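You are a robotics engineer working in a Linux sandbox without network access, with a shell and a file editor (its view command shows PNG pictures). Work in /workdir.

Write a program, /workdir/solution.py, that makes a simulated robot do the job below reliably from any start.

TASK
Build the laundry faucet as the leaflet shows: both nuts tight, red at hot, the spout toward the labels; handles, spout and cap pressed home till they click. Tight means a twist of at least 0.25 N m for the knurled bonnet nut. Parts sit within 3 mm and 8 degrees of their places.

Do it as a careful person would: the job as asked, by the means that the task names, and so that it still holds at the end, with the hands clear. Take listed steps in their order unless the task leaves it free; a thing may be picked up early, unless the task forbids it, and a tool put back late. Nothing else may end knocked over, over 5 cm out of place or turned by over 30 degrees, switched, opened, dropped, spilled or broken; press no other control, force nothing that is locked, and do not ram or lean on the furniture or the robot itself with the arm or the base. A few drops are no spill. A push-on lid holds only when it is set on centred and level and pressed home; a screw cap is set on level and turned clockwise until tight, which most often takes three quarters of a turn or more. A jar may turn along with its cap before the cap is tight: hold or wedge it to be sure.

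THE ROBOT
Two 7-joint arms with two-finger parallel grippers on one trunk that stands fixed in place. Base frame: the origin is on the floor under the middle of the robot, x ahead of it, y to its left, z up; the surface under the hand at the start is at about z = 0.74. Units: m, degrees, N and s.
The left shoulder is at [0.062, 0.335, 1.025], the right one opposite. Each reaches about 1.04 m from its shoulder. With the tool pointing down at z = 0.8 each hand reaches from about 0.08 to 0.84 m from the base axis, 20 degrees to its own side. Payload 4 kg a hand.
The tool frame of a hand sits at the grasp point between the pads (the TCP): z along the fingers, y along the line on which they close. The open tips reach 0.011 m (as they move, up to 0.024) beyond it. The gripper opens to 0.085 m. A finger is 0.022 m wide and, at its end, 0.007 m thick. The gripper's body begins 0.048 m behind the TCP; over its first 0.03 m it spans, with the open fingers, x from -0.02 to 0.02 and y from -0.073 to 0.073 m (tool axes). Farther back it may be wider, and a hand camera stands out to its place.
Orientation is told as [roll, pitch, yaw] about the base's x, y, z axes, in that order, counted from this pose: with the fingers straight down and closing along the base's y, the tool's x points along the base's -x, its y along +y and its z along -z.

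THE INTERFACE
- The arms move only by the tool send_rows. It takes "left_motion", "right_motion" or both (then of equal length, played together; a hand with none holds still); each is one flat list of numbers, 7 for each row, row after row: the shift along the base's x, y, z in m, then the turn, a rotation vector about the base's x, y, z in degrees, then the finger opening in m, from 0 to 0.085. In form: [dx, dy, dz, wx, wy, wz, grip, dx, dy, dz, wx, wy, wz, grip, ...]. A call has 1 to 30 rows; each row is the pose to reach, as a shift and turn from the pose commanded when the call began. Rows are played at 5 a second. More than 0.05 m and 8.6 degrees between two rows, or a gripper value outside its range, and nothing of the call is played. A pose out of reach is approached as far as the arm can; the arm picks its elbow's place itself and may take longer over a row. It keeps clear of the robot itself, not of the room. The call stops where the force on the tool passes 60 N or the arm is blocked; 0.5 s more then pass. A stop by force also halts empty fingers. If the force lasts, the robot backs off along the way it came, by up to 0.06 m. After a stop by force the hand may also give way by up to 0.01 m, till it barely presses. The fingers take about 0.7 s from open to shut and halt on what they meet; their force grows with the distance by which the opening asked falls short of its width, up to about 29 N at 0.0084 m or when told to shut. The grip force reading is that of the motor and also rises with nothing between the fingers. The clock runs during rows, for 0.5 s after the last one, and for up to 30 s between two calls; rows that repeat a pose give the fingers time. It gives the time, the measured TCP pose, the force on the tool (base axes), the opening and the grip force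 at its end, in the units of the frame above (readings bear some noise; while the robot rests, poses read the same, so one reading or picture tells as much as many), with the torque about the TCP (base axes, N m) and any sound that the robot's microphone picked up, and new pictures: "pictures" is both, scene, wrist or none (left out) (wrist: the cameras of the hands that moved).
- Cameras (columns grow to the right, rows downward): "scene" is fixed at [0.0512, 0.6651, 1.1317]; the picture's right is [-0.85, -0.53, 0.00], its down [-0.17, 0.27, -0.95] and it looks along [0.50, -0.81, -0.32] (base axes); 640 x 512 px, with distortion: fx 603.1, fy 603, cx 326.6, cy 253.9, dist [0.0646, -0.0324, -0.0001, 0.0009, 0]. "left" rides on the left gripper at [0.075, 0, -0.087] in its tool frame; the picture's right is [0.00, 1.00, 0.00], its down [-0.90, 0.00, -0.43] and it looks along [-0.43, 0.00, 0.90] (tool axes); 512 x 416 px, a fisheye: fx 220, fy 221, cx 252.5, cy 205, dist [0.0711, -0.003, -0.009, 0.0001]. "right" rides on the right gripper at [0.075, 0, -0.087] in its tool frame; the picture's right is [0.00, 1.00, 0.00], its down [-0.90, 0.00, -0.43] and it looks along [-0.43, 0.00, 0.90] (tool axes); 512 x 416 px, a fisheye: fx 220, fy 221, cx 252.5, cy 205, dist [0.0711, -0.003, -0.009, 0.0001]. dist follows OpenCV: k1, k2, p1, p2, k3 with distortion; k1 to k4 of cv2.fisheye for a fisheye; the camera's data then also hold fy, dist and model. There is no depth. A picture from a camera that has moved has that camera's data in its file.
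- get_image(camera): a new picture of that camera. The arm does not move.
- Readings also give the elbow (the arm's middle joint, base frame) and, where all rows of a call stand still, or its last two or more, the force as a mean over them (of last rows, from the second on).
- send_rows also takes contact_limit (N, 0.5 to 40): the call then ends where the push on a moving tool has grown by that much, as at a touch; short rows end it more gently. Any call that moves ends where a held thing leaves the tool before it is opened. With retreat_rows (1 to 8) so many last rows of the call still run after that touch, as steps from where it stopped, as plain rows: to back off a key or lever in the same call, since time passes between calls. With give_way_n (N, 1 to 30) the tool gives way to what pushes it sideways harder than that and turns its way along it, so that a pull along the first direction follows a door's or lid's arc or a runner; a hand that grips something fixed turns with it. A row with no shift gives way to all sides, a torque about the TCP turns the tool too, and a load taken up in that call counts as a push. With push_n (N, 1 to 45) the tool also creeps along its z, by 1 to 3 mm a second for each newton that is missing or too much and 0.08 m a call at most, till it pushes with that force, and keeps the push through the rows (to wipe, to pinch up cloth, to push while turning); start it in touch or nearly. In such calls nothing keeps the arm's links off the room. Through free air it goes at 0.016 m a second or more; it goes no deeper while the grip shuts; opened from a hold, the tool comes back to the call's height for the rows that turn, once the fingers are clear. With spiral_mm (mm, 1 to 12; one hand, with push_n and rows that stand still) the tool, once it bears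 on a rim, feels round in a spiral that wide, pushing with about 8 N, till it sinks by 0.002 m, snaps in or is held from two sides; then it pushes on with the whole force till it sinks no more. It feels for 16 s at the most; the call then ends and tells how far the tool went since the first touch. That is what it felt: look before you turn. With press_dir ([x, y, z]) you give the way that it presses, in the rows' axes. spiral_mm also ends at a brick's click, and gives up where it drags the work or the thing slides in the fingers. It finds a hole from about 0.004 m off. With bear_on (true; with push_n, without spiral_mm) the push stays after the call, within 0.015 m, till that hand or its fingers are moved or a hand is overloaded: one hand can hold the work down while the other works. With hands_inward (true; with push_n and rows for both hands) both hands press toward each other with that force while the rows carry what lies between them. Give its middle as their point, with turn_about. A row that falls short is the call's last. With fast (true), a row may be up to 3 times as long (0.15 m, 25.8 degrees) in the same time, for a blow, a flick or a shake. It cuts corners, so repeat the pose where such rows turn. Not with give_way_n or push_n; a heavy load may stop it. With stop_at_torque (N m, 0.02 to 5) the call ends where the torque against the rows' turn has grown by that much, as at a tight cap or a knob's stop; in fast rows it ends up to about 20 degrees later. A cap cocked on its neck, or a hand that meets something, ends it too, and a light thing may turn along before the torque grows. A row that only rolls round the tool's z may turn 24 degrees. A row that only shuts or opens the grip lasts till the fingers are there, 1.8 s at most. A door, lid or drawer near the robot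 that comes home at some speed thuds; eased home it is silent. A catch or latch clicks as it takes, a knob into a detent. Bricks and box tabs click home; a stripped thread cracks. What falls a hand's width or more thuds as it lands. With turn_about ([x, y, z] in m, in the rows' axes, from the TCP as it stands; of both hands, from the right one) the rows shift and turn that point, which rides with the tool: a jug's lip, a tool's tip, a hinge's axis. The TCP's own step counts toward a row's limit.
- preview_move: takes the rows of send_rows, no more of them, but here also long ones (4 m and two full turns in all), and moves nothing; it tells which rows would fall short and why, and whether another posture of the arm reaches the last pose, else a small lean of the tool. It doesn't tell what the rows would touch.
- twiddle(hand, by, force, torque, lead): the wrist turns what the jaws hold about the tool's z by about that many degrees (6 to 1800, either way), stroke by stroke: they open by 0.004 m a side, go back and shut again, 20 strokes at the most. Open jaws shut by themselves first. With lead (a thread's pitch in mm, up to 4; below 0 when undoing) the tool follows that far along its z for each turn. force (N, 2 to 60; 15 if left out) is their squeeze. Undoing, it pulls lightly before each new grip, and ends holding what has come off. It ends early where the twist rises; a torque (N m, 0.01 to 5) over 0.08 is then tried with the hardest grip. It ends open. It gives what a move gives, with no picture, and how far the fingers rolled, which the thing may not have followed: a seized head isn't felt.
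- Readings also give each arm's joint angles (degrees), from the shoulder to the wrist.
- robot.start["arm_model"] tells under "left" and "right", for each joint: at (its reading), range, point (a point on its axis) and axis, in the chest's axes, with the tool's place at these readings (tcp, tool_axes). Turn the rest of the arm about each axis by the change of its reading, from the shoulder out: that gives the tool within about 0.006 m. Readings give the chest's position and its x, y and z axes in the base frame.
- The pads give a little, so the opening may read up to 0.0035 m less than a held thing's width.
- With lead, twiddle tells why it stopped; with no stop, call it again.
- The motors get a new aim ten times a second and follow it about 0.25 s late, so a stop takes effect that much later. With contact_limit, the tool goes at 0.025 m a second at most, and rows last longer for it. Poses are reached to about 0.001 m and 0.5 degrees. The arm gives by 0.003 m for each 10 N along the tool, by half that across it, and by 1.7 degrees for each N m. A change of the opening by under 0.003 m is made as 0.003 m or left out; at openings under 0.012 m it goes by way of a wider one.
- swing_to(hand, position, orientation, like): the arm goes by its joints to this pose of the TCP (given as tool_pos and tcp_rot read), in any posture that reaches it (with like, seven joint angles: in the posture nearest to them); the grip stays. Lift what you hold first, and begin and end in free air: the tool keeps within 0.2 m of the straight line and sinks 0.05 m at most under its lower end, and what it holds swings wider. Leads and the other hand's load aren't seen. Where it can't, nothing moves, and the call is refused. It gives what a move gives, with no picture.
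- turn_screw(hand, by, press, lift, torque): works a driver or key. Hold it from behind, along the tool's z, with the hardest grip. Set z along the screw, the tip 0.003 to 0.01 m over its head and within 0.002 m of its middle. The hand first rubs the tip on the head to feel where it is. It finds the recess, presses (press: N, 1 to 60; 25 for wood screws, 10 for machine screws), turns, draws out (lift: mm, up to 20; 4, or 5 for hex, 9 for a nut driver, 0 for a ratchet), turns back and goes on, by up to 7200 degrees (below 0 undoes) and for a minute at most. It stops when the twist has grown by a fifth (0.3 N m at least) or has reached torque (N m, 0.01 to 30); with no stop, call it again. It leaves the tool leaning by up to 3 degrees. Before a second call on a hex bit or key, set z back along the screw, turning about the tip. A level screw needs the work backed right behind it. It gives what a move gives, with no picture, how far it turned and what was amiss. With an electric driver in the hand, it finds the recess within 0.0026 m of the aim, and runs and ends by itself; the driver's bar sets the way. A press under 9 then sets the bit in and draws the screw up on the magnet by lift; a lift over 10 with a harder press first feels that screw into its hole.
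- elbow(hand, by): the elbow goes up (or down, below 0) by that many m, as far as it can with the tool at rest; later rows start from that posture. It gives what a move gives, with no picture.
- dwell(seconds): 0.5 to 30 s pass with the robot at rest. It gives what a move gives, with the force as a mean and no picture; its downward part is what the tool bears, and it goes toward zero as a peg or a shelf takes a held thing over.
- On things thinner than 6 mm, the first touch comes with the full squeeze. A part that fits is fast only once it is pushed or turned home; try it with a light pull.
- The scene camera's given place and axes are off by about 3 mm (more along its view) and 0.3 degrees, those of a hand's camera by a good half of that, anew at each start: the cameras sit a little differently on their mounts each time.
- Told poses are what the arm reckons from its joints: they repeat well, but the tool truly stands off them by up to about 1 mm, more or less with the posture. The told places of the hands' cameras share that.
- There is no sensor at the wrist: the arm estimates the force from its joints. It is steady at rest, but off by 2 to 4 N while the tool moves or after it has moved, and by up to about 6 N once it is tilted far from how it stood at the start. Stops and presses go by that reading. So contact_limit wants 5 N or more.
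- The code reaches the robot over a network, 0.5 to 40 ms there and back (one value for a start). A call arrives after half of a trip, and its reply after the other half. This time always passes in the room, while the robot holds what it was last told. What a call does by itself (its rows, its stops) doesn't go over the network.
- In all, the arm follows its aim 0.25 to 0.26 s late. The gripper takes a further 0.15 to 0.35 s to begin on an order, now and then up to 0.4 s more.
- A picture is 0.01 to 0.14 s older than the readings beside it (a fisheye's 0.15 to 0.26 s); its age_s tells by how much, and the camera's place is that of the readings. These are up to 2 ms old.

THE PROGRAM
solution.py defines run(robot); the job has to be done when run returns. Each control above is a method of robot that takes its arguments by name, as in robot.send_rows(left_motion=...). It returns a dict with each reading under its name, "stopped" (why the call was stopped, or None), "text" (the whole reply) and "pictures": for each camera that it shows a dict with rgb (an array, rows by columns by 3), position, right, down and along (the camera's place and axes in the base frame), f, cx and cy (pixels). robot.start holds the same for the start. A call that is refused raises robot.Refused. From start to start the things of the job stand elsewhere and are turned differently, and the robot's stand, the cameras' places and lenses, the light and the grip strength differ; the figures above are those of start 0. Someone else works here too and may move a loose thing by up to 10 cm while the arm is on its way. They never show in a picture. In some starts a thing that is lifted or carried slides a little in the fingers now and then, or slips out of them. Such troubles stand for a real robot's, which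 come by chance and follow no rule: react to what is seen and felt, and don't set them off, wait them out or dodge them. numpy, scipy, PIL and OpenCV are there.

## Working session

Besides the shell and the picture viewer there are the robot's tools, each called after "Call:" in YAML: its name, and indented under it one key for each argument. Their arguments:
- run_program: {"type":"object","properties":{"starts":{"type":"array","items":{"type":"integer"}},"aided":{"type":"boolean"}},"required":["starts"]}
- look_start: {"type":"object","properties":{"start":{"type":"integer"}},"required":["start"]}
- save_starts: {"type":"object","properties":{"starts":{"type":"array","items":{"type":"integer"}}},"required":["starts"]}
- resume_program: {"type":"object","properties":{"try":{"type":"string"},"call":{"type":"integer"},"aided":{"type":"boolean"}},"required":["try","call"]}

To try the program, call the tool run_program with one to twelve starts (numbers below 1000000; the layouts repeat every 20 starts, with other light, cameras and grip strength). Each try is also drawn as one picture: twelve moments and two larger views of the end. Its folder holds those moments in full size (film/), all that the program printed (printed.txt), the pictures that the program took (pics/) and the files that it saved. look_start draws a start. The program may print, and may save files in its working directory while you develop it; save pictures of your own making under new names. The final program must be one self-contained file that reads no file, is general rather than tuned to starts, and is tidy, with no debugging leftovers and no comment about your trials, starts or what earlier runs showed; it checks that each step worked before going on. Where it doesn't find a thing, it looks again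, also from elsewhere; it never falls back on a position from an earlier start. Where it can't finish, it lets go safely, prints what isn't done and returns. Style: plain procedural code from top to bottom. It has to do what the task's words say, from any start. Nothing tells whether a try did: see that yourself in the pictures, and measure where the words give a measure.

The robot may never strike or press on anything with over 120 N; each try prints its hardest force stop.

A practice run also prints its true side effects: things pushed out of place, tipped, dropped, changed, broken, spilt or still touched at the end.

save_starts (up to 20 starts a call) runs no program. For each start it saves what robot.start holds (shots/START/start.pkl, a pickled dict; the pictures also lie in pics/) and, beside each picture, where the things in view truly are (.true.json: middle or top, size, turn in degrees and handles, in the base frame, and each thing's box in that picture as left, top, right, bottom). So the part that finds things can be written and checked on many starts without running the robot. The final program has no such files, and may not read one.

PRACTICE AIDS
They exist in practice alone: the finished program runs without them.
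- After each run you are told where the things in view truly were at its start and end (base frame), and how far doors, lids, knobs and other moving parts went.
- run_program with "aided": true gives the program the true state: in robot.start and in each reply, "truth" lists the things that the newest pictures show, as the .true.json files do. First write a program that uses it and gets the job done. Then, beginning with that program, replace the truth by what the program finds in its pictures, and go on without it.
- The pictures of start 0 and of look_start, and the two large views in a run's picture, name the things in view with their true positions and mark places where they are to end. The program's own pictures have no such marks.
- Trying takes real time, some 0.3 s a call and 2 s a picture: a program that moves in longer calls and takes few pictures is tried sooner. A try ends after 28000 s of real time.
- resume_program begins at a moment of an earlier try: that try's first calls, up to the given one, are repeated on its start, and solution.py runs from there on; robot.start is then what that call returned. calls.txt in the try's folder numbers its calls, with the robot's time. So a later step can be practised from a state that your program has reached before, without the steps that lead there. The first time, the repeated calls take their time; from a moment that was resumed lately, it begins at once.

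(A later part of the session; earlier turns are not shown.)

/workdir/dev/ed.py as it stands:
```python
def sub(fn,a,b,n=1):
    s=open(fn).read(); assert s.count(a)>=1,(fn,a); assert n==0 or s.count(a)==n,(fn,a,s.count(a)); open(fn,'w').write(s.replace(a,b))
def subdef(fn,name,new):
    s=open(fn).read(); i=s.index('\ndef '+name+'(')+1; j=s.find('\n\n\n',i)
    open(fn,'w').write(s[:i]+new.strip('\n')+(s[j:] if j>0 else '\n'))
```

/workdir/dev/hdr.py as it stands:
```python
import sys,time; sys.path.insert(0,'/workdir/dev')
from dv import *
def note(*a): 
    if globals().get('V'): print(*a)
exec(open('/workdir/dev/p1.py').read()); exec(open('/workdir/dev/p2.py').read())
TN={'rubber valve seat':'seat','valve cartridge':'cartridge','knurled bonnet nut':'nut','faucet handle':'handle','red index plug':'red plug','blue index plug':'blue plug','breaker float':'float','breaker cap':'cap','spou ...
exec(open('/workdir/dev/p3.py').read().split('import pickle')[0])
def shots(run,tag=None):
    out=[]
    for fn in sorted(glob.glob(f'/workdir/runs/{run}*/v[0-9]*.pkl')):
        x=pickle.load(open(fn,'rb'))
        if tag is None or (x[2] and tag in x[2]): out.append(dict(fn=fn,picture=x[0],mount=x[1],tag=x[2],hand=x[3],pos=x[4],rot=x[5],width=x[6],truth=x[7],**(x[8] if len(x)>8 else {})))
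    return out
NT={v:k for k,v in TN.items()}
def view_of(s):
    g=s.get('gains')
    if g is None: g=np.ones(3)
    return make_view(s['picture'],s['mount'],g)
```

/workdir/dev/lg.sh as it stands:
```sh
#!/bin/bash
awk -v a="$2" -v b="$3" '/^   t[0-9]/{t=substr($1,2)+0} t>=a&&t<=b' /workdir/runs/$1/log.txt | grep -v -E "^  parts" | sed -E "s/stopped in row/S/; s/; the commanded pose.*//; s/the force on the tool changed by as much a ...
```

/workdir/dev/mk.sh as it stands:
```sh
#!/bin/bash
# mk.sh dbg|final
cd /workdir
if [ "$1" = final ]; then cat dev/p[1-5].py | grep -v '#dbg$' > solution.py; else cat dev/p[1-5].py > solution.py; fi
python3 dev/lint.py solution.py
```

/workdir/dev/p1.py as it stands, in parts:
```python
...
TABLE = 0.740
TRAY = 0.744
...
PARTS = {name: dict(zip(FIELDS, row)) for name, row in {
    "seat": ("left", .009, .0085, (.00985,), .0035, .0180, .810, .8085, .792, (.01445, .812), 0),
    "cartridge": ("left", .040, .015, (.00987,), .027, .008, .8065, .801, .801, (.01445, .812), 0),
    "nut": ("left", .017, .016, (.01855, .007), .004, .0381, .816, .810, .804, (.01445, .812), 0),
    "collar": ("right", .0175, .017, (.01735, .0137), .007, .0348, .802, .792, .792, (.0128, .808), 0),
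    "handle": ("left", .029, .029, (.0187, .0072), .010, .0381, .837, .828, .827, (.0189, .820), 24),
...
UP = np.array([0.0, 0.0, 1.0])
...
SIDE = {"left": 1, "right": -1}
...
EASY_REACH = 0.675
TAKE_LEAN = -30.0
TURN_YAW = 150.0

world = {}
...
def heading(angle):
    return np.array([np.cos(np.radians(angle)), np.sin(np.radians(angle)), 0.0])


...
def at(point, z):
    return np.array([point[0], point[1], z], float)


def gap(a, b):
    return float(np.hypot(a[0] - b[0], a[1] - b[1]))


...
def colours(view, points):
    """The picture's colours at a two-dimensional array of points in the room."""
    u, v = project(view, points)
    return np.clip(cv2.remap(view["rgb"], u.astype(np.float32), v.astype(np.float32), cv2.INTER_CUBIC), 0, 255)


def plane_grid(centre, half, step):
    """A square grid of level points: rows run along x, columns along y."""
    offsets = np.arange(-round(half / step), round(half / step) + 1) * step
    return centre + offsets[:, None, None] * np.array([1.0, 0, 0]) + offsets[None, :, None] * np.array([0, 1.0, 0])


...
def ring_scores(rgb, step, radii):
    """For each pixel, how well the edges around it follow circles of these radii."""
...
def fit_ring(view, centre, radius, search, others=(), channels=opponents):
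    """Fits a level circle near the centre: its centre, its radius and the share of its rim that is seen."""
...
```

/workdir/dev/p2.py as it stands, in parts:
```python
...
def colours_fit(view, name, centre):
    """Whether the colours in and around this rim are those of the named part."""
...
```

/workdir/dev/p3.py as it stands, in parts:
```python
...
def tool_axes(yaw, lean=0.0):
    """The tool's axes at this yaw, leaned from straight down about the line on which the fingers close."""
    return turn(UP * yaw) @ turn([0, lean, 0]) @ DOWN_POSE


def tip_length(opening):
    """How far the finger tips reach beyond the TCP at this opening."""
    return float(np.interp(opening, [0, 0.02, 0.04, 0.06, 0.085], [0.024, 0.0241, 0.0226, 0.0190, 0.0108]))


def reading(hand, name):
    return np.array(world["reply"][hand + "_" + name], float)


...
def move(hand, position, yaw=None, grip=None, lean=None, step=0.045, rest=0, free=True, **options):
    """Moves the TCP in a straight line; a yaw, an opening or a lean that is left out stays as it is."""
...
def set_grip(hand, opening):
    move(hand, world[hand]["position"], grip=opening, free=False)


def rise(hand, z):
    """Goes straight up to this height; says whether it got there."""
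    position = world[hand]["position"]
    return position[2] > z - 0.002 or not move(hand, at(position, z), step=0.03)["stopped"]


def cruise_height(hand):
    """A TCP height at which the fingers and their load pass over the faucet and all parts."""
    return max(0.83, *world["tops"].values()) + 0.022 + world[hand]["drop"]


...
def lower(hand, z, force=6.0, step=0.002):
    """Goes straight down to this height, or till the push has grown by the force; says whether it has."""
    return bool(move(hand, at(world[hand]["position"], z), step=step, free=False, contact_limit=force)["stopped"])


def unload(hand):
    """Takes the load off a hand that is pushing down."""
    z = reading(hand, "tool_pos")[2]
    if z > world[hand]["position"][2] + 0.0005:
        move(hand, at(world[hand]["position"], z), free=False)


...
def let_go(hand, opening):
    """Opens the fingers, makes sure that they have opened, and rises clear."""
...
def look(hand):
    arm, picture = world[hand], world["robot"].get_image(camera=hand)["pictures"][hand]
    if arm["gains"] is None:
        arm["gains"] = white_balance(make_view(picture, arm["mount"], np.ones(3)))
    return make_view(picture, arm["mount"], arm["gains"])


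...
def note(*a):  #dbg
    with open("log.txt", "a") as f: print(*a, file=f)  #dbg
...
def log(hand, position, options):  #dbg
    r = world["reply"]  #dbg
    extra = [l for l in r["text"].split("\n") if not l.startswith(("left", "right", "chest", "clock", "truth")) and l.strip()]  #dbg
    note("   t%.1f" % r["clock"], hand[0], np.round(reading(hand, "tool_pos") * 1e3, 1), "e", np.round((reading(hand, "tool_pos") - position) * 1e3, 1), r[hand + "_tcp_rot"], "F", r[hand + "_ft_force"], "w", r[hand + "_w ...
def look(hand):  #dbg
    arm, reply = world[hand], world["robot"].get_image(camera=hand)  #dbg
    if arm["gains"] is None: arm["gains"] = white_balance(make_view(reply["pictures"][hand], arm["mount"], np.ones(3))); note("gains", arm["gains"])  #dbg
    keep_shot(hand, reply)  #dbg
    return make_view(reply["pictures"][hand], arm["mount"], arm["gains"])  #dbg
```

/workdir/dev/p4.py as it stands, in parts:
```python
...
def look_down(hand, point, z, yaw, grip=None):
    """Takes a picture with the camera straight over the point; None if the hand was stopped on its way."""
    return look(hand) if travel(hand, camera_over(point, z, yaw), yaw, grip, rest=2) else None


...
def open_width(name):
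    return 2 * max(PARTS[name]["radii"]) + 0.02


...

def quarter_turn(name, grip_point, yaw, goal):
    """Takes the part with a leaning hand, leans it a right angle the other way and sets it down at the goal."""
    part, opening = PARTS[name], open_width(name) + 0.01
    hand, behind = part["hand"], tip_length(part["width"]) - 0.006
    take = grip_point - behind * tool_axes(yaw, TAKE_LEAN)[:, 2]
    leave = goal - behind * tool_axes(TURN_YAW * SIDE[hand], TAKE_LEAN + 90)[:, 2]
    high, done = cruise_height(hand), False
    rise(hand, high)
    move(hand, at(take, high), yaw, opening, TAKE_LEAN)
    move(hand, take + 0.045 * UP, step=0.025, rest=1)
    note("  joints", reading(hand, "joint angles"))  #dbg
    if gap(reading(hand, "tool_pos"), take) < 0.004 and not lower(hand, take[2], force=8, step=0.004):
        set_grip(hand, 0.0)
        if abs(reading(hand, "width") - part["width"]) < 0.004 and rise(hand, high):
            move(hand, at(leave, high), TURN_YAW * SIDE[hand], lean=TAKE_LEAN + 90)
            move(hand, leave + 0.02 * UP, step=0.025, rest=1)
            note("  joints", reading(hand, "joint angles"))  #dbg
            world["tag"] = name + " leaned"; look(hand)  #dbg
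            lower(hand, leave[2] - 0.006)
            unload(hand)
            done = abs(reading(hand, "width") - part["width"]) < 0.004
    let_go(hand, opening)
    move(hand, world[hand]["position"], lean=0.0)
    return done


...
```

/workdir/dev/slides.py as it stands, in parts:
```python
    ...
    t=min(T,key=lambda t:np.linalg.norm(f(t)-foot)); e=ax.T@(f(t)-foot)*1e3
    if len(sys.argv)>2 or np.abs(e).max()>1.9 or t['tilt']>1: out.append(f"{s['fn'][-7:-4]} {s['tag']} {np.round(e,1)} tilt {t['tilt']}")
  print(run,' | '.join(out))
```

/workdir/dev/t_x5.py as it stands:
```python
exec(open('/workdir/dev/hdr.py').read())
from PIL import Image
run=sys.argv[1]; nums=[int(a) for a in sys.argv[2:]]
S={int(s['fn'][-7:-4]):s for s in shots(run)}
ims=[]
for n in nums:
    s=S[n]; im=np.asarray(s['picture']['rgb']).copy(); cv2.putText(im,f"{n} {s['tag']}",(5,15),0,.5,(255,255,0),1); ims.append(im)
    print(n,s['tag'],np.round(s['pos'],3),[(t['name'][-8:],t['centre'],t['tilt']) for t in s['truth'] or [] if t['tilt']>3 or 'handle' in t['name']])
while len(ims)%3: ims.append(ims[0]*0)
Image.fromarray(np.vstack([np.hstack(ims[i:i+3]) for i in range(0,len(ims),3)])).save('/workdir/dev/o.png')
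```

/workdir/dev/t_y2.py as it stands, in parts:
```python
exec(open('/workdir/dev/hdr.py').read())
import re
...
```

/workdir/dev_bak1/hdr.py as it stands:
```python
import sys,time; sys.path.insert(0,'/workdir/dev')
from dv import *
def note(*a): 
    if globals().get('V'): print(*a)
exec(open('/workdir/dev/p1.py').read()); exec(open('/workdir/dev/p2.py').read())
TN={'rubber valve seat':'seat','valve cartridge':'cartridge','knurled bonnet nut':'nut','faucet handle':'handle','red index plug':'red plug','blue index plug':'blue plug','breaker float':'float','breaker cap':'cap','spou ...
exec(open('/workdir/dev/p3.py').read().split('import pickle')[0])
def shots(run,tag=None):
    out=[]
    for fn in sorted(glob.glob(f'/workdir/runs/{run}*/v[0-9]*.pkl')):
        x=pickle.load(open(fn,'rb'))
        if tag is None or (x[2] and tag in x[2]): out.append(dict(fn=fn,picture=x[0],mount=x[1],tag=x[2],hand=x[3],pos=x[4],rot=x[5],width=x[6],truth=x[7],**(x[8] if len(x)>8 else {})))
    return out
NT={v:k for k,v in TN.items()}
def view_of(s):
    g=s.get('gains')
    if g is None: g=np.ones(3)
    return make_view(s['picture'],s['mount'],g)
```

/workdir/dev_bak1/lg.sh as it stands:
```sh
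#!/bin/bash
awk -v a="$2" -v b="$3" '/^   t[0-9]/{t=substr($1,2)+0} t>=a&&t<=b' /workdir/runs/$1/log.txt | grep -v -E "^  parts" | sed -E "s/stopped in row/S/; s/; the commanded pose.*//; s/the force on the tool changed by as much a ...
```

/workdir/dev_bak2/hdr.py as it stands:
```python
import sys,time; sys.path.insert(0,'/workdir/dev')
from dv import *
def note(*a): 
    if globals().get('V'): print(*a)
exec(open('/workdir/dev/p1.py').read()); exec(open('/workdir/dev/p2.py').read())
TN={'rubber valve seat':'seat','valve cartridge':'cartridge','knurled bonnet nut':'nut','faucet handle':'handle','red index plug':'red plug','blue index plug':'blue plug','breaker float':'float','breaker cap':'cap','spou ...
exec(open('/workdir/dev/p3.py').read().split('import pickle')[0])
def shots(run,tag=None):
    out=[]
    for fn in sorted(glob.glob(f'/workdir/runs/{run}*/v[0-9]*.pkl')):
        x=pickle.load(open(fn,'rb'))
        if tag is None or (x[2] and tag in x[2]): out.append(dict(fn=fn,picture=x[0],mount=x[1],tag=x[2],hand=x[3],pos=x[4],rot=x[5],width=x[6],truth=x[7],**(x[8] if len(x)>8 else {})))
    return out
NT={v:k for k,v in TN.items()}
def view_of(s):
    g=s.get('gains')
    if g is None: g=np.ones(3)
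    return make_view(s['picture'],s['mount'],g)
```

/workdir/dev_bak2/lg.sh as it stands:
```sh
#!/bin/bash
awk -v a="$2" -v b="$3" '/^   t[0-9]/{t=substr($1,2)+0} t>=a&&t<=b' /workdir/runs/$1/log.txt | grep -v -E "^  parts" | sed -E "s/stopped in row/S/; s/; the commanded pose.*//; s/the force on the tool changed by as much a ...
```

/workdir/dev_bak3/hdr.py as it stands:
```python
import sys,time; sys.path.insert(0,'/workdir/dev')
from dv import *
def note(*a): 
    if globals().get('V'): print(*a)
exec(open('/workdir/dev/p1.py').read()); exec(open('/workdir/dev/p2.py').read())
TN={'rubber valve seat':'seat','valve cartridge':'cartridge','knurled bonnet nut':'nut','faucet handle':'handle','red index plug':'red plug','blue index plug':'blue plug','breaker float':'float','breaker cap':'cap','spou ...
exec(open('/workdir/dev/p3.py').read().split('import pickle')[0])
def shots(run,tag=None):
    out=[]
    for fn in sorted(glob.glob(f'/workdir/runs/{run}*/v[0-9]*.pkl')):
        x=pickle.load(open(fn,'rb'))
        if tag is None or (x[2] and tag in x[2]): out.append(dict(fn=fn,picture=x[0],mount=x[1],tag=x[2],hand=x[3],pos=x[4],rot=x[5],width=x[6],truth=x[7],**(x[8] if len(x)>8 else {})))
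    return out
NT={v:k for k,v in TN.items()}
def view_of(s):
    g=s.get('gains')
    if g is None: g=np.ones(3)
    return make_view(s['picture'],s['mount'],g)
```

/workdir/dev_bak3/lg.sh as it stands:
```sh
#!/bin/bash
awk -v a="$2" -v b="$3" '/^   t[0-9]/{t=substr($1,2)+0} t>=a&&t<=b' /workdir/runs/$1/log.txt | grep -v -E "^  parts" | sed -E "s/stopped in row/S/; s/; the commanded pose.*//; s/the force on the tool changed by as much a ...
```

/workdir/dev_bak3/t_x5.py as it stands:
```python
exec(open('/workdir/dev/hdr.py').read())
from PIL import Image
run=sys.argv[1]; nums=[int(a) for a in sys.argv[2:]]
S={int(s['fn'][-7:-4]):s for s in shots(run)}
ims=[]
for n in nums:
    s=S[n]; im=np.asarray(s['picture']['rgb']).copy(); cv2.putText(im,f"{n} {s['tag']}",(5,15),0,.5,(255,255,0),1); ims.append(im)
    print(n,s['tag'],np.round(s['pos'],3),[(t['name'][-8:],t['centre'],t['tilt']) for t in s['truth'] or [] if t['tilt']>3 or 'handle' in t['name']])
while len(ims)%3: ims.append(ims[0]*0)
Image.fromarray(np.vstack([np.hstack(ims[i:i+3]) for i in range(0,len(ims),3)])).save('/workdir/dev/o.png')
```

```bash
cd /workdir && dev/lg.sh 025_start242 0 262 | cut -c1-190; python3 dev/t_x5.py 025 1 2 3 4 6 7 8 9 >/dev/null
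```

```text
 t173.4 l [595.3 55.1 886.3] e [ 0. 0.9 -0.7] [0.0, 0.1, 88.2] F [-0.1, -0.1, -1.0] w 0.0 24.4 
 t175.8 l [578.2 335.8 886.8] e [-1. -1. -0.2] [0.0, -30.0, 149.9] F [0.9, -2.3, 0.1] w 0.0672 0.0 
 t177.1 l [579.3 337. 817.7] e [ 0.1 0.2 -0.3] [0.0, -30.1, 150.0] F [0.1, -1.9, 0.6] w 0.0672 0.1 
 joints [ 9. 62.4 7.6 53. 6.1 92.1 25. ]
 t180.0 l [579.5 336.7 772.9] e [ 0.2 -0.2 -0.1] [0.0, -30.1, 149.9] F [-0.3, -1.0, 0.8] w 0.0672 0.1 {CL: 8} 
 t181.5 l [579.4 336.7 772.9] e [ 0.1 -0.2 -0.1] [0.0, -30.1, 149.9] F [-0.8, -0.7, 0.2] w 0.0381 29.4 
 t182.9 l [579.2 337.1 887.1] e [-0.1 0.2 0.1] [0.0, -30.1, 150.0] F [0.6, -2.3, -1.5] w 0.0381 29.6 
 t186.1 l [487.9 352.6 887.8] e [0.5 0.4 0.8] [-0.4, 59.9, 149.5] F [-0.3, 0.1, -0.8] w 0.0372 29.7 
 t187.6 l [487.2 351.7 791. ] e [-0.2 -0.5 -0.4] [-0.2, 59.8, 149.5] F [-1.1, -0.4, -1.9] w 0.0372 29.7 
 joints [-80.6 85.5 -59.1 140.1 0.7 -29.8 96.5]
 shot 1 nut leaned
 t190.9 l [487.1 351.9 769.6] e [-0.3 -0.3 4.2] [-0.2, 60.2, 149.5] F [-1.3, -0.5, 0.8] w 0.0367 29.3 {CL: 6.0} S 13 TOUCH
 t192.2 l [487.9 352.1 769.6] e [ 0.5 -0.1 0. ] [-0.2, 60.2, 150.0] F [-1.2, -1.3, -0.3] w 0.0672 0.0 
 t193.7 l [487.4 351.4 887.4] e [-0. -0.8 0.4] [-0.2, 60.1, 150.0] F [0.1, -0.7, 0.3] w 0.0672 0.0 
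 t196.7 l [486.3 352.2 886.1] e [-1.1 0.2 -1. ] [0.2, -0.2, 150.1] F [-0.9, 0.1, 0.2] w 0.0672 0.0 
 t200.0 l [550.5 459.8 990. ] e [ 0.5 -0.2 0. ] [0.0, -0.2, 90.1] F [-0.5, -0.4, -1.1] w 0.0585 0.1 
 shot 2 nut lying
 t201.2 l [500.2 420.1 887. ] e [ 0.2 0.1 -0. ] [0.0, -0.2, 90.0] F [0.0, 0.3, 0.0] w 0.0585 0.0 
 t202.5 l [499.9 419.8 859.8] e [-0.1 -0.2 -0.2] [0.0, -0.1, 90.0] F [-0.6, -0.8, 0.2] w 0.0585 0.1 
 shot 3 nut lying
 t203.2 l [499.8 419.6 887.5] e [-0.2 -0.4 0.5] [-0.1, -0.2, 90.0] F [-0.8, 0.0, -0.1] w 0.0585 0.0 
 t205.3 l [435.3 382.5 886.8] e [ 0.3 0. -0.2] [0.0, 0.0, 150.5] F [0.0, -0.2, 0.2] w 0.0585 0.0 
 t206.7 l [434.8 382.6 860. ] e [-0.2 0.1 0. ] [0.1, -0.1, 150.2] F [-0.6, 0.2, 0.1] w 0.0585 0.0 
 shot 4 nut lying
 t207.5 l [434.5 382.2 887.2] e [-0.5 -0.3 0.2] [0.0, 0.0, 150.2] F [-0.6, 0.8, -0.9] w 0.0585 0.0 
 t208.8 l [517. 332.4 887.3] e [0.6 0.6 0.3] [0.1, -29.8, 150.0] F [0.7, -1.4, 0.1] w 0.0672 0.0 
 t210.1 l [516. 331.6 822.4] e [-0.4 -0.2 -0.1] [0.1, -29.9, 149.9] F [0.2, -1.7, -0.7] w 0.0672 0.2 
 joints [10.6 53.7 6.9 72.1 6.6 82. 22.4]
 t213.1 l [516.7 331.9 777. ] e [ 0.3 0.1 -0.5] [0.1, -29.9, 150.0] F [0.1, -2.4, -1.2] w 0.0672 0.1 {CL: 8} 
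 t214.9 l [516.7 331.9 777. ] e [ 0.3 0.1 -0.5] [0.1, -29.9, 150.0] F [0.1, -2.4, -1.1] w 0.0375 29.5 
 t216.2 l [516.3 331.5 886.8] e [-0.1 -0.3 -0.2] [0.1, -29.9, 150.0] F [0.9, -1.0, -0.3] w 0.0375 29.0 
 t219.7 l [444.8 356.1 887.5] e [ 7.4 -1.1 0.5] [0.0, 52.2, 149.8] F [-1.6, -0.7, -1.5] w 0.0375 29.2 
 t221.0 l [445.3 357.7 867.8] e [ 7.9 0.5 80.9] [0.8, 52.1, 150.3] F [-0.8, 0.0, -1.4] w 0.0375 29.6 
 joints [-87.5 75.4 -83.1 145.1 -52.1 -31.5 126.7]
 shot 5 nut leaned
 t225.3 l [447. 358.7 831.5] e [ 1.7 1. 70.6] [0.0, 52.3, 149.2] F [-0.5, -0.8, -1.9] w 0.0375 29.4 {CL: 6.0} 
 t229.4 l [446.1 358.1 796.1] e [ 0.8 0.4 35.2] [0.0, 52.3, 149.2] F [-1.7, -0.5, -1.4] w 0.0375 29.6 {CL: 6.0} 
 t233.2 l [445.1 357.9 769.8] e [-0.2 0.2 8.9] [0.0, 52.3, 149.2] F [-2.0, 0.2, -0.2] w 0.0375 28.9 {CL: 6.0} S 16 TOUCH
 t234.3 l [445.1 357.9 769.8] e [-0.2 0.2 0. ] [0.0, 52.3, 149.2] F [-1.9, 0.1, -0.9] w 0.0669 0.1 
 t235.6 l [446.2 357.7 887. ] e [ 0.9 0. -0. ] [-0.1, 52.1, 149.3] F [-1.0, -0.4, -1.1] w 0.0669 0.1 
 t237.9 l [445.1 357.7 886.6] e [-1.1 0. -0.4] [0.2, 0.4, 149.6] F [-0.5, -0.7, -1.0] w 0.0669 0.1 
 t239.7 l [467.6 402.9 931.7] e [-32.4 -62.1 -58.3] [-0.1, 0.1, 123.8] F [-0.6, -0.9, -0.3] w 0.058 0.1 
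 shot 6 nut upside
 t240.5 l [466.9 402.2 930.5] e [ 16.9 -22.8 43.5] [-0.1, 0.0, 123.8] F [-0.9, 0.3, -0.3] w 0.058 0.2 
 t241.2 l [466.5 402.2 929.4] e [ 16.5 -22.8 69.4] [-0.7, -0.1, 123.3] F [0.1, 0.5, -0.1] w 0.058 0.1 
 shot 7 nut upside
 t242.6 l [384.2 387.5 887.8] e [-0.8 0. 0.8] [0.3, 0.2, 150.3] F [-1.2, -0.6, -0.4] w 0.058 0.1 
 t243.9 l [385.4 386.8 859.5] e [ 0.4 -0.7 -0.5] [-0.2, -0.1, 149.8] F [-0.7, -0.7, -0.4] w 0.058 0.1 
 shot 8 nut upside
 t244.7 l [385.4 386.8 887.7] e [ 0.2 -0.4 0.7] [-0.3, 0.0, 149.8] F [-0.2, -1.1, 0.1] w 0.058 0.1 
 t246.5 l [595.5 343.8 886.3] e [-58.7 12. -0.7] [0.0, -23.5, 150.1] F [-0.9, -0.8, -0.3] w 0.068 0.1 
 t247.3 l [601.1 341.3 877.6] e [-53.1 9.5 59.6] [-0.1, -23.5, 150.2] F [-0.5, -2.6, 0.9] w 0.068 0.1 
 joints [ -16.1 76.1 -83.8 49.9 -106.2 -117.7 175.8]
 t248.0 l [601. 341.6 877.4] e [-0.1 0.3 -0.2] [-0.1, -23.5, 150.2] F [-0.5, -2.5, 0.9] w 0.068 0.2 
 t248.7 l [600.8 341.1 885.9] e [-0.3 -0.2 -1.1] [-0.3, -23.0, 150.5] F [0.1, -1.2, 0.9] w 0.068 0.0 
 t250.0 l [601.3 341.3 886.2] e [0.5 0.2 0.3] [0.1, -0.3, 150.0] F [-0.4, -0.9, -0.2] w 0.068 0.1 
 t251.4 l [595.8 351.4 911. ] e [ 15.8 -28.6 -79. ] [0.2, 0.1, 136.5] F [-1.2, -0.6, -0.6] w 0.058 0.1 
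 shot 9 handle lying
 t252.2 l [593.1 350. 909.8] e [63.1 10. 22.8] [0.1, 0.0, 136.0] F [-0.2, 0.4, 0.2] w 0.058 0.2 
 t252.9 l [591.9 351. 909.9] e [61.9 11. 49.9] [0.1, 0.0, 135.5] F [0.6, -0.3, -0.1] w 0.058 0.1 
 shot 10 handle lying
 t254.3 l [464.2 302.8 887. ] e [-0.8 0.3 -0. ] [-0.5, -0.1, 150.0] F [-0.1, -0.6, 1.3] w 0.058 0.1 
 t255.6 l [465.4 301.4 859.9] e [ 0.4 -1.1 -0.1] [0.3, 0.1, 149.9] F [-0.4, 0.5, -0.6] w 0.058 0.0 
 shot 11 handle lying
 t256.4 l [465.5 301.7 887.4] e [ 0.3 -0.2 0.4] [0.3, 0.2, 150.0] F [-1.1, -0.8, -1.2] w 0.058 0.0 
 t258.2 l [611.4 258.1 886.6] e [-37.8 11.3 -0.4] [-0.3, -23.8, 150.6] F [0.0, 0.8, -1.2] w 0.068 0.0 
 t259.2 l [619.1 255.2 870.1] e [-30.1 8.4 47.6] [0.0, -23.4, 150.5] F [-1.3, -1.3, 1.1] w 0.068 0.1 
 joints [ -4.1 76.9 -79.7 38.4 -108. -117.3 175.3]
 t259.9 l [619.1 255.1 870.1] e [ 0. -0.1 0. ] [0.0, -23.4, 150.4] F [-1.2, -1.3, 0.9] w 0.068 0.1 
 t260.9 l [616.8 254.4 886.1] e [-2.3 -0.8 -0.9] [-0.2, -23.1, 150.5] F [-1.0, -1.2, 1.3] w 0.068 0.0 
```

View /workdir/dev/o.png

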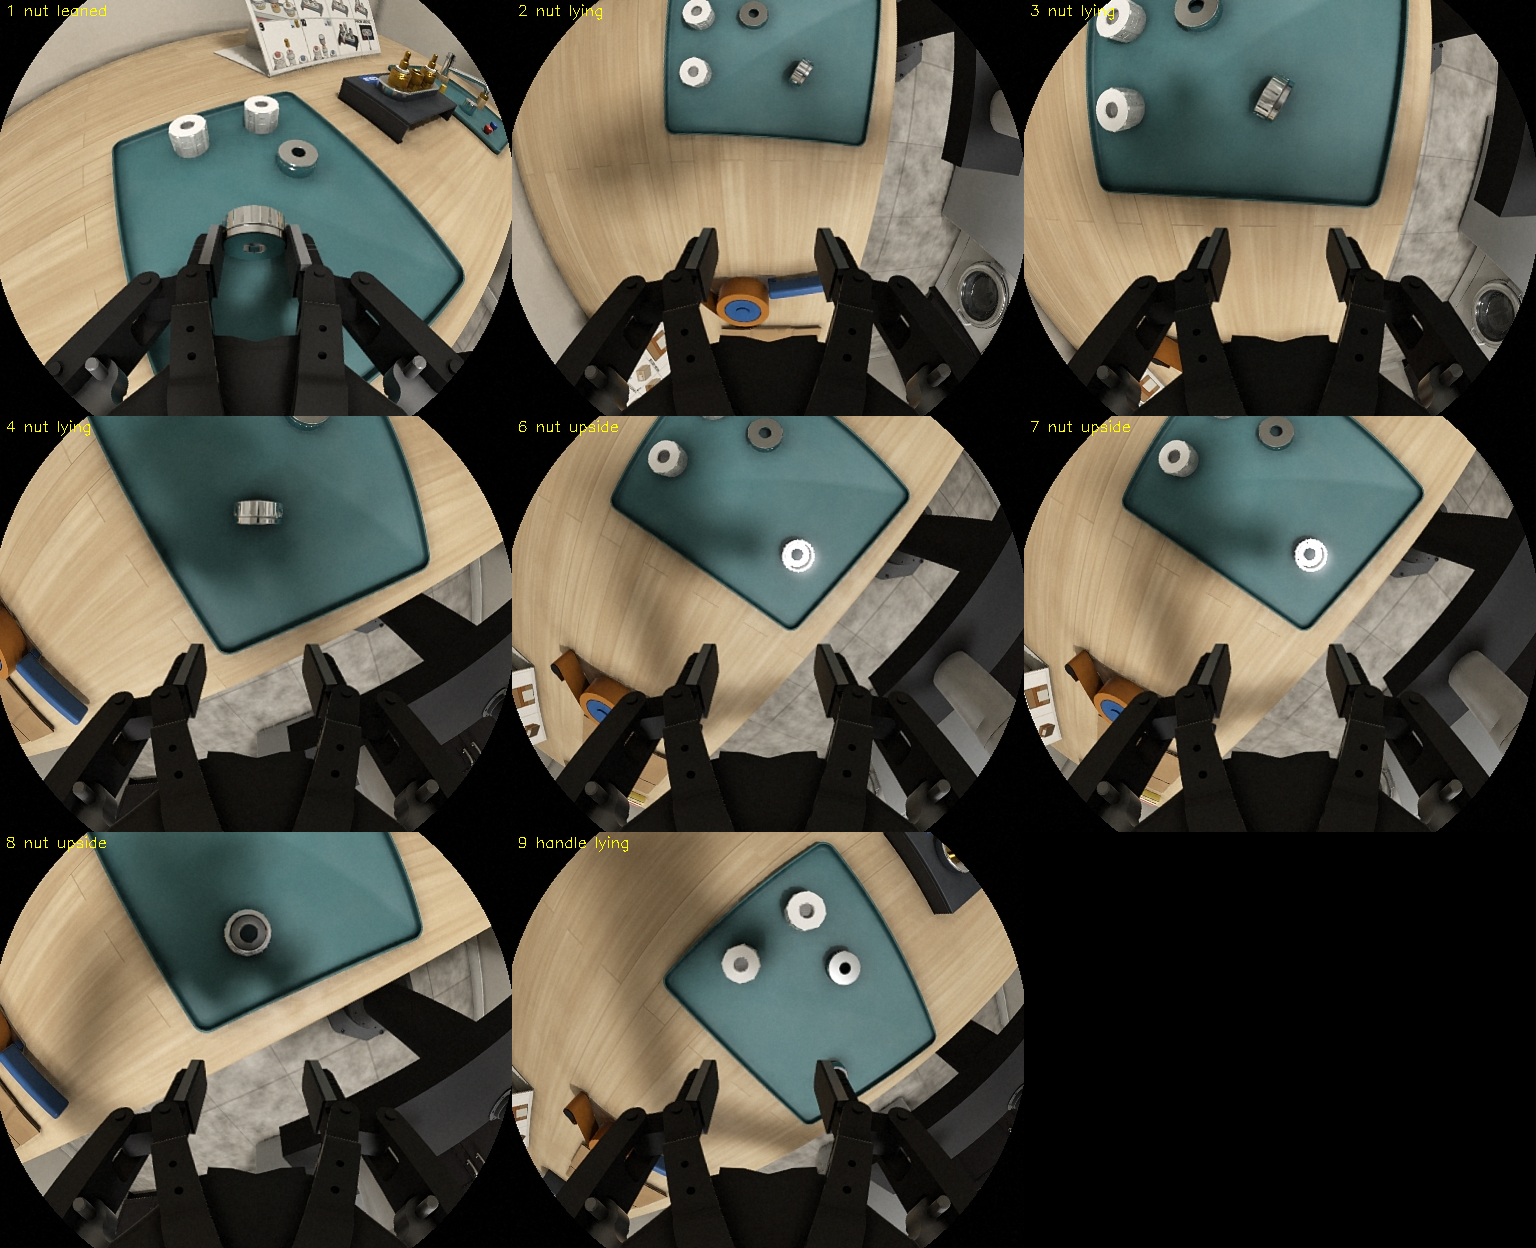

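```bash
cd /workdir && cat > /tmp/e5.py <<'E'
exec(open('/workdir/dev/ed.py').read())
P='/workdir/dev/p4.py'
subdef(P,'quarter_turn','''
def regrasp(name, middle, yaw, lying, spot, turning):
    """Carries a lying or a standing part to the spot, turning it by a right angle if asked; says whether it is there."""
    part, opening = PARTS[name], open_width(name) + 0.01
    hand, leans = part["hand"], (-30, 60) if turning else (0, 0)
    away_from_floor = -heading(yaw) * turning if lying else UP
    pinch = middle + (0.0145 - part["height"] / 2) * away_from_floor
    take = pinch - (tip_length(part["width"]) - 0.006) * tool_axes(yaw, leans[0])[:, 2]
    resting = spot + (part["width"] if lying != turning else part["height"]) / 2 * UP
    leave = resting + tool_axes(90 * SIDE[hand], leans[1]) @ tool_axes(yaw, leans[0]).T @ (take - middle)
    high, there = cruise_height(hand), False
    rise(hand, high)
    move(hand, at(take, high), yaw, opening, leans[0])
    move(hand, take + 0.045 * UP, step=0.025, rest=1)
    note("  joints", reading(hand, "joint angles"))  #dbg
    if gap(reading(hand, "tool_pos"), take) < 0.004 and not lower(hand, take[2], force=8, step=0.004):
        set_grip(hand, 0.0)
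        if abs(reading(hand, "width") - part["width"]) < 0.004:
            rise(hand, take[2] + 0.045)
            move(hand, leave + 0.045 * UP, 90 * SIDE[hand], lean=leans[1], rest=1)
            note("  joints", reading(hand, "joint angles"))  #dbg
            world["tag"] = name + " leaned"; look(hand)  #dbg
            lower(hand, leave[2] - 0.006, step=0.003)
            unload(hand)
            there = abs(reading(hand, "width") - part["width"]) < 0.004
    let_go(hand, opening)
    move(hand, world[hand]["position"], lean=0.0)
    return there
''')
sub('/workdir/dev/p1.py','TAKE_LEAN = -30.0\nTURN_YAW = 150.0\n','')
E
python3 /tmp/e5.py; cat > dev/h2.py <<'E'
hand="left"
def tr(n): return [t for t in world["robot"].get_image(camera=hand)["truth"] if t["name"]==n]
def views(tag,p):
    for z,d,y in ((0.99,(0.05,0.04,0),90),(0.86,(0,0,0),90),(0.86,(0,0,0),150)):
        world["tag"]=tag; look_down(hand,p+d,z,y,0.058)
def show(tn): print("  ",[(t["centre"],t["tilt"]) for t in tr(tn)])
name,tn="handle","faucet handle"; h=0.029; R=0.019; spot=at((0.499,0.261),TRAY); far=at((0.745,0.30),TABLE)
print(regrasp(name,at((0.647,0.336),TRAY+h/2),90,False,spot,False)); show(tn)
print(regrasp(name,spot+h/2*UP,90,False,spot,True)); views("handle lying",spot); show(tn)
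print(regrasp(name,spot+R*UP,90,True,far,False)); views("handle lying",far); show(tn)
print(regrasp(name,far+R*UP,90,True,spot,False)); show(tn)
print(regrasp(name,spot+R*UP,90,True,spot,True)); views("handle upside",spot); show(tn)
print(regrasp(name,spot+h/2*UP,90,False,far,False)); views("handle upside",far); show(tn)
name,tn="nut","knurled bonnet nut"; h=0.017; spot=at((0.434,0.265),TRAY)
print(regrasp(name,at((0.572,0.341),TRAY+h/2),90,False,spot,False)); show(tn)
for k in range(4):
    print(regrasp(name,spot+(R if k%2 else h/2)*UP,90,bool(k%2),spot,True)); show(tn)
    if k%2: views("nut upside" if k==1 else "nut upright",spot)
E
python3 dev/mkres.py 019 nut hot dev/h2.py && dev/mk.sh dbg
```

```text
019_start242 call 138 t 172.7
unused top: []
1167 lines; long: [797]
```

Call:
resume_program:
  try: "019_start242"
  call: 138
  aided: true

```text
start 242: the program ran to its end; ended at 456 s after 194 calls; force stops 0; side effects: none; picture: runs/026_start242/film.png
truly, at the start (base frame, m): faucet body middle [0.593, 0.004, 0.776], turned 88.0 degrees; rubber valve seat middle [0.44, 0.35, 0.748], turned -94.0 degrees; valve cartridge middle [0.504, 0.345, 0.764], turned -94.0 degrees; red index plug middle [0.462, -0.179, 0.752], turned -95.0 degrees; rubber valve seat middle [0.434, 0.265, 0.748], turned -94.0 degrees; valve cartridge middle [0.499, 0.261, 0.764], turned -94.0 degrees; blue index plug middle [0.457, -0.239, 0.752], turned -95.0 degrees; spout collar middle [0.665, -0.206, 0.753], turned -95.0 degrees; breaker float middle [0.595, -0.2, 0.755], turned -95.0 degrees; knurled bonnet nut middle [0.572, 0.341, 0.752], turned -94.0 degrees; faucet handle middle [0.647, 0.336, 0.758], turned -94.0 degrees; knurled bonnet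 nut middle [0.567, 0.256, 0.752], turned -94.0 degrees; faucet handle middle [0.642, 0.251, 0.758], turned -94.0 degrees; swing spout middle [0.583, -0.33, 0.786], turned -95.0 degrees; breaker cap middle [0.524, -0.21, 0.76], turned -95.0 degrees; teal spout tray middle [0.56, -0.258, 0.757], turned -95.0 degrees
truly, at the end (base frame, m): 
True
   [([0.499, 0.261, 0.758], 0), ([0.642, 0.251, 0.758], 0)]
True
   [([0.48, 0.261, 0.763], 90), ([0.642, 0.251, 0.758], 0)]
True
   [([0.745, 0.3, 0.759], 90), ([0.642, 0.251, 0.758], 0)]
True
   [([0.499, 0.261, 0.763], 90), ([0.642, 0.251, 0.758], 0)]
True
   [([0.499, 0.261, 0.758], 180), ([0.642, 0.251, 0.758], 0)]
True
   []
True
   []
True
   []
True
   []
True
   []
True
   []
Not done: nut (hot), nut (cold), collar (middle), handle (hot), handle (cold), red plug (hot), blue plug (cold), spout (middle), float (middle), cap (middle)
```

```bash
cd /workdir && dev/lg.sh 026_start242 0 500 | cut -c1-170 | grep -E "joints|TOUCH|shot|heard|S [0-9]"| sed -E 's/ e \[[^]]*\]//' | tr '\n' '|' | cut -c1-5000; ls runs/026_start242 | tr '\n' ' '; python3 - <<'E'
exec(open('/workdir/dev/hdr.py').read())
from PIL import Image
S=[s for s in shots('026') if s['tag'] and 'leaned' not in s['tag']]
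ims=[]
for s in S:
    im=np.asarray(s['picture']['rgb']).copy()
    if s['pos'][2]<0.9: im=cv2.resize(im[30:160,172:332],(320,260),interpolation=cv2.INTER_CUBIC)
    else: im=cv2.resize(im[0:195,132:372],(320,260),interpolation=cv2.INTER_CUBIC)
    cv2.putText(im,f"{s['fn'][-7:-4]} {s['tag']}",(5,15),0,.5,(255,255,0),1); ims.append(im)
while len(ims)%6: ims.append(ims[0]*0)
Image.fromarray(np.vstack([np.hstack(ims[i:i+6]) for i in range(0,len(ims),6)])).save('/workdir/dev/o.png')
E
```

```text
 joints [ -6.6 50.6 -11.9 72. 11.1 58.4 82.8]| joints [ 0.9 35.8 -11.8 104.3 10.7 41. 71.5]| shot 1 handle leaned| t187.8 l [499.4 260.1 775.1] [0.0, -0.2, 89.9] F [-0.1, 0.0, 0.8] w 0.0381 29.6 {CL: 6.0} S 18 TOUCH| joints [26.9 44.3 -1.3 95.6 31.9 59.5 40.8]| joints [-55.6 72. -51.8 96.2 -7.4 51.1 116.7]| shot 2 handle leaned| t207.8 l [499.5 276. 771.8] [0.1, 59.9, 90.0] F [-2.2, 0.1, -0.3] w 0.0381 29.3 {CL: 6.0} S 17 TOUCH| shot 3 handle lying| shot 4 handle lying| shot 5 handle lying| joints [ -7.8 37.3 -24.7 104. 21.7 43.2 61.5]| joints [ -3.9 66.4 -22.9 38.6 21.5 77.5 79.4]| shot 6 handle leaned| t237.2 l [745.3 300.1 776. ] [-0.1, 0.0, 90.1] F [-0.9, -0.3, -1.7] w 0.0372 29.8 {CL: 6.0} S 18 TOUCH| shot 7 handle lying| shot 8 handle lying| shot 9 handle lying| joints [ -3.4 66.4 -21. 38.3 19.6 77.7 80.2]| joints [ -7.2 37.3 -23.9 103.7 20.7 43.6 62.4]| shot 10 handle leaned| t266.2 l [498.4 260.5 779.6] [0.2, 0.0, 90.0] F [-1.3, 1.1, 0.7] w 0.0372 29.2 {CL: 6.0} S 18 TOUCH| joints [ 19.9 44.8 -12.5 95.2 39. 63.7 35.1]| joints [-58.9 77.7 -60. 96. 4.6 50.4 106.6]| shot 11 handle leaned| t285.9 l [499. 275.3 767.1] [-0.1, 60.0, 89.9] F [-1.5, -0.6, -0.9] w 0.0372 29.5 {CL: 6.0} S 17 TOUCH| shot 12 handle upside| shot 13 handle upside| shot 14 handle upside| joints [-12.9 39.8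 -32.9 103.9 29.5 44.9 54.6]| joints [ -6. 67.9 -31.2 38.6 29.4 78.4 76.7]| shot 15 handle leaned| t316.4 l [746.1 299.9 771.5] [-0.1, 0.0, 90.0] F [-1.8, 0.7, -0.4] w 0.0372 29.3 {CL: 6.0} S 18 TOUCH| shot 16 handle upside| shot 17 handle upside| shot 18 handle upside| joints [-18.6 45.5 -29.3 89.7 26.4 51.8 70.2]| joints [-11.1 33. -29. 116.3 26. 37.1 54.9]| shot 19 nut leaned| t343.6 l [433.8 265. 775. ] [0.1, 0.0, 90.0] F [0.3, 0.8, 0.9] w 0.0381 29.4 {CL: 6.0} S 18 TOUCH| joints [ 18.1 41.5 -19.5 107. 43.3 61.3 24.1]| joints [-68.4 79.2 -64.4 106.8 12.9 47.8 101.2]| shot 20 nut leaned| t362.9 l [434.5 286. 771.7] [0.2, 60.1, 90.3] F [-0.9, 0.3, 0.5] w 0.0381 30.0 {CL: 6.0} S 18 TOUCH| joints [ 12.4 43.6 -29.7 106.2 48.1 66.7 19.1]| joints [-69.9 85.3 -70.7 107.2 23.8 49. 91.2]| shot 21 nut leaned| t383.4 l [433.9 279.7 767.9] [-0.1, 60.3, 90.0] F [-2.4, -0.6, -0.2] w 0.0367 28.8 {CL: 6.0} S 18 TOUCH| shot 22 nut upside| shot 23 nut upside| shot 24 nut upside| joints [ 5.6 47.2 -39.7 106.5 53.9 71.6 14.1]| joints [-71.6 89.2 -76.4 106.7 30.8 52.9 84. ]| shot 25 nut leaned| t413.7 l [434. 285.4 770. ] [0.0, 60.1, 90.0] F [-1.3, -0.9, 0.3] w 0.0367 30.1 {CL: 6.0} S 18 TOUCH| joints [ 4.2 48.2 -43.4 105.5 54.7 74.4 13.2]| joints [-71.3 91.8 -78.3 107.1 34.8 53.2 80.4]| shot 26 nut leaned| t435.9 l [434. 279.6 767.5] [0.1, 60.0, 90.1] F [-1.9, -0.1, -0.2] w 0.0367 29.2 {CL: 6.0} S 18 TOUCH| shot 27 nut upright| shot 28 nut upright| shot 29 nut upright|
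calls.txt film film.png log.txt pics printed.txt solution.py v001.pkl v002.pkl v003.pkl v004.pkl v005.pkl v006.pkl v007.pkl v008.pkl v009.pkl v010.pkl v011.pkl v012.pkl v013.pkl v014.pkl v015.pkl v016.pkl v017.pkl v018.pkl v019.pkl v020.pkl v021.pkl v022.pkl v023.pkl v024.pkl v025.pkl v026.pkl v027.pkl v028.pkl v029.pkl 
```

View /workdir/dev/o.png

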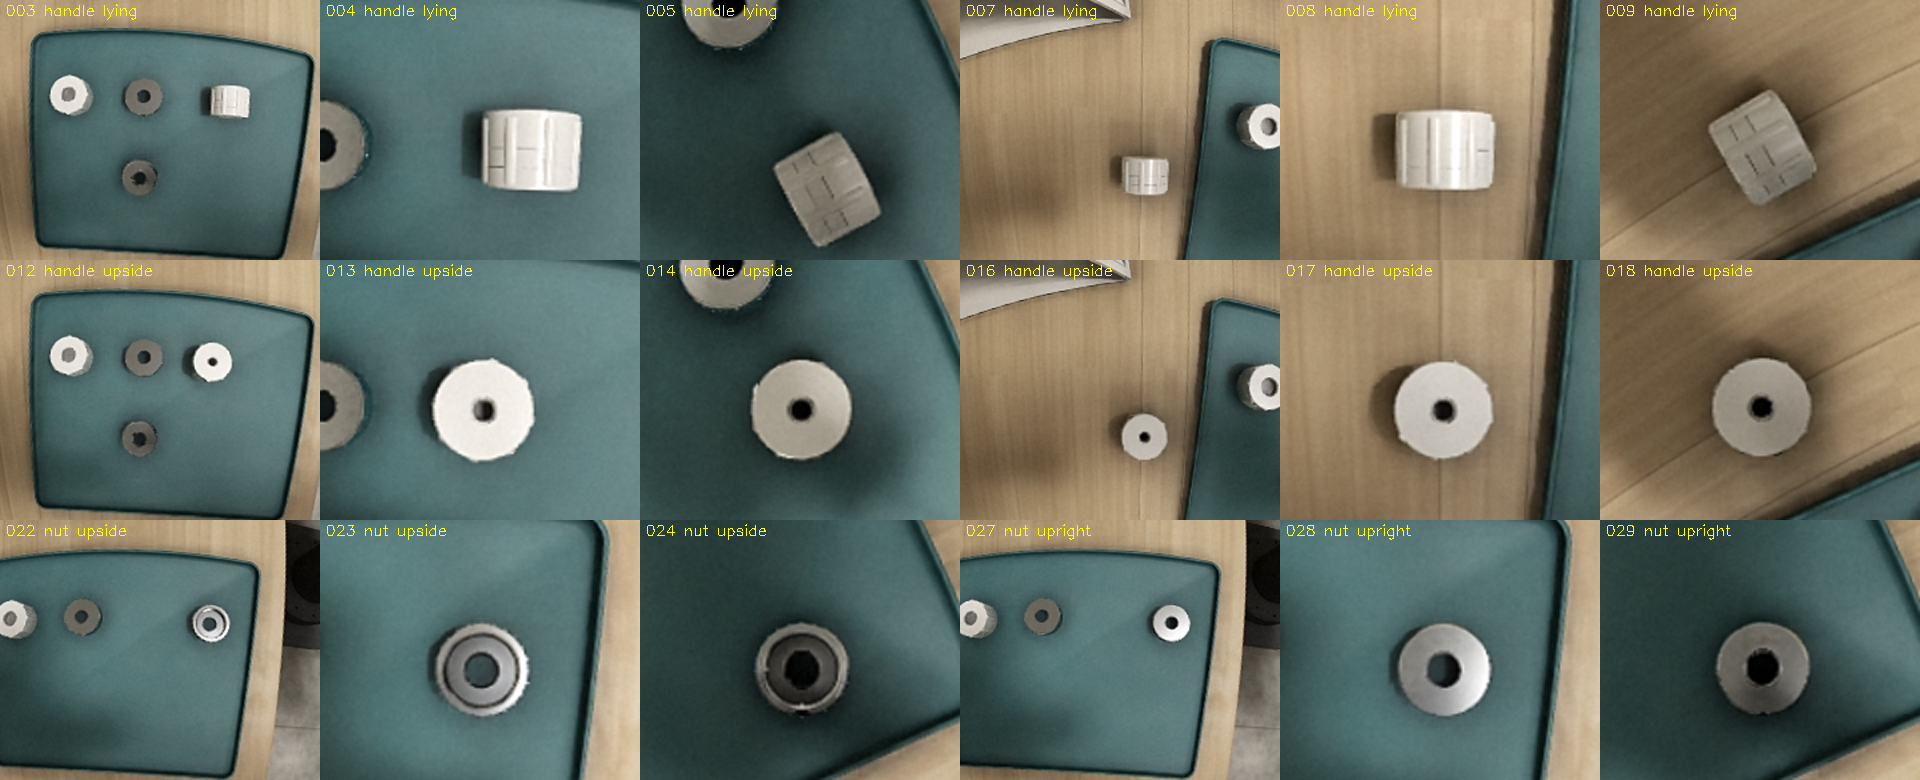

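```bash
cd /workdir && cat > dev/t_y3.py <<'E'
exec(open('/workdir/dev/hdr.py').read())
from multiprocessing import Pool
def f(s):
    v=view_of(s); name=s['tag'].split()[0]; part=PARTS[name]
    floor=TABLE if v['origin'][0]>0.73 and '026' in s['fn'] else TRAY
    top=at(v['origin'],floor+part['level'])
    c,r,sh=fit_ring(v,top,part['radii'][0],0.009)
    if sh<0.5 or abs(r-part['radii'][0])>0.001: return None
    R={'nut':0.0148,'handle':0.0043}[name]
    c2,r2,sh2=fit_ring(v,c,R,0.001)
    sc=ring_scores(colours(v,plane_grid(c,0.022,0.0004)),0.0004,(R,)); n=sc.shape[0]//2
    return name,s['tag'],s['fn'][14:],round(r*1e3,2),round(sh,2),round(r2*1e3,2),round(sh2,2),round(float(sc[n-2:n+3,n-2:n+3].max()),2),colours_fit(v,name,c)
if __name__=='__main__':
    A=[s for r in('025','026') for s in shots(r) if s['tag'] and s['tag'].split()[1] in('upside','upright') and s['pos'][2]<0.9]
    for s in A: print(f(s))
    B=[s for r in ('014','015','016','017') for s in shots(r,'close') if s['tag'].split()[0] in('nut','handle')]
    with Pool(8) as p: R=[x for x in p.map(f,B) if x]
    for n in('nut','handle'):
        X=[x for x in R if x[0]==n]; print(n,len(X)); 
        for x in sorted(X,key=lambda x:-x[7])[:4]: print('  ',x)
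        for x in sorted(X,key=lambda x:-x[6])[:4]: print('  ',x)
E
python3 dev/t_y3.py
cat > dev/t_y4.py <<'E'
exec(open('/workdir/dev/hdr.py').read())
from PIL import Image
A=[s for s in shots('026') if s['tag'] in('handle lying','handle upside')]+[s for s in shots('017_start174') if int(s['fn'][-7:-4]) in(68,69,80,88,77,85)]
ims=[]
for s in A:
    v=view_of(s); g=plane_grid(at(v['origin'],TRAY+0.019),0.16,0.001); rgb=cv2.GaussianBlur(colours(v,g),(0,0),1.0)+1
    r,gg,b=rgb.transpose(2,0,1)
    q=np.clip((np.log(r/b)+0.4)/0.9*255,0,255).astype(np.uint8)
    m=((r<1.16*b)&(r>0.86*gg)&(gg>45)).astype(np.uint8)*255
    ims.append(np.vstack([rgb.astype(np.uint8)[::1],np.dstack([m]*3)]))
Image.fromarray(np.vstack([np.hstack(ims[i:i+6]) for i in range(0,18,6)])).resize((1500,1500)).save('/workdir/dev/o.png')
E
python3 dev/t_y4.py
```

```text
('nut', 'nut upside', '025_start242/v008.pkl', np.float64(18.74), 0.84, np.float64(14.81), 0.9, 0.9, np.True_)
None
('handle', 'handle upside', '026_start242/v013.pkl', np.float64(18.86), 0.88, np.float64(3.95), 0.97, 0.91, np.False_)
('handle', 'handle upside', '026_start242/v014.pkl', np.float64(18.85), 0.9, np.float64(3.9), 0.98, 0.93, np.False_)
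('handle', 'handle upside', '026_start242/v017.pkl', np.float64(18.7), 0.89, np.float64(3.94), 0.91, 0.93, np.False_)
('handle', 'handle upside', '026_start242/v018.pkl', np.float64(18.87), 0.98, np.float64(3.93), 1.0, 0.9, np.False_)
('nut', 'nut upside', '026_start242/v023.pkl', np.float64(18.56), 0.9, np.float64(15.42), 0.94, 0.84, np.False_)
('nut', 'nut upside', '026_start242/v024.pkl', np.float64(18.64), 0.83, np.float64(14.89), 0.93, 0.89, np.True_)
('nut', 'nut upright', '026_start242/v028.pkl', np.float64(18.52), 0.98, np.float64(15.63), 0.19, 0.01, np.True_)
('nut', 'nut upright', '026_start242/v029.pkl', np.float64(18.62), 0.89, np.float64(14.58), 0.1, -0.01, np.True_)
nut 105
   ('nut', 'nut close', '015_start128/v046.pkl', np.float64(18.98), 0.83, np.float64(14.95), 0.23, 0.05, np.True_)
   ('nut', 'nut close', '014_start103/v040.pkl', np.float64(18.79), 0.72, np.float64(15.36), 0.28, 0.03, np.True_)
   ('nut', 'nut close', '015_start114/v039.pkl', np.float64(19.04), 0.72, np.float64(15.26), 0.14, 0.03, np.True_)
   ('nut', 'nut close', '017_start128/v050.pkl', np.float64(18.94), 0.76, np.float64(15.36), 0.24, 0.03, np.True_)
   ('nut', 'nut close', '016_start147/v042.pkl', np.float64(18.71), 0.79, np.float64(15.46), 0.38, 0.02, np.True_)
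   ('nut', 'nut close', '016_start150/v046.pkl', np.float64(18.68), 0.82, np.float64(15.35), 0.36, 0.01, np.True_)
   ('nut', 'nut close', '017_start109/v046.pkl', np.float64(18.58), 0.73, np.float64(14.52), 0.36, 0.02, np.True_)
   ('nut', 'nut close', '017_start150/v039.pkl', np.float64(18.78), 0.78, np.float64(15.12), 0.34, 0.01, np.True_)
handle 96
   ('handle', 'handle close', '014_start100/v063.pkl', np.float64(18.96), 0.77, np.float64(4.05), 0.63, 0.37, np.True_)
   ('handle', 'handle close', '017_start158/v061.pkl', np.float64(18.95), 0.76, np.float64(4.19), 0.63, 0.37, np.True_)
   ('handle', 'handle close', '015_start115/v063.pkl', np.float64(19.01), 0.78, np.float64(4.84), 0.41, 0.36, np.True_)
   ('handle', 'handle close', '015_start117/v069.pkl', np.float64(18.86), 0.77, np.float64(4.95), 0.51, 0.36, np.True_)
   ('handle', 'handle close', '014_start100/v063.pkl', np.float64(18.96), 0.77, np.float64(4.05), 0.63, 0.37, np.True_)
   ('handle', 'handle close', '017_start150/v068.pkl', np.float64(18.89), 0.8, np.float64(4.84), 0.63, 0.31, np.True_)
   ('handle', 'handle close', '017_start158/v061.pkl', np.float64(18.95), 0.76, np.float64(4.19), 0.63, 0.37, np.True_)
   ('handle', 'handle close', '014_start107/v059.pkl', np.float64(18.99), 0.78, np.float64(5.0), 0.62, 0.17, np.True_)
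```

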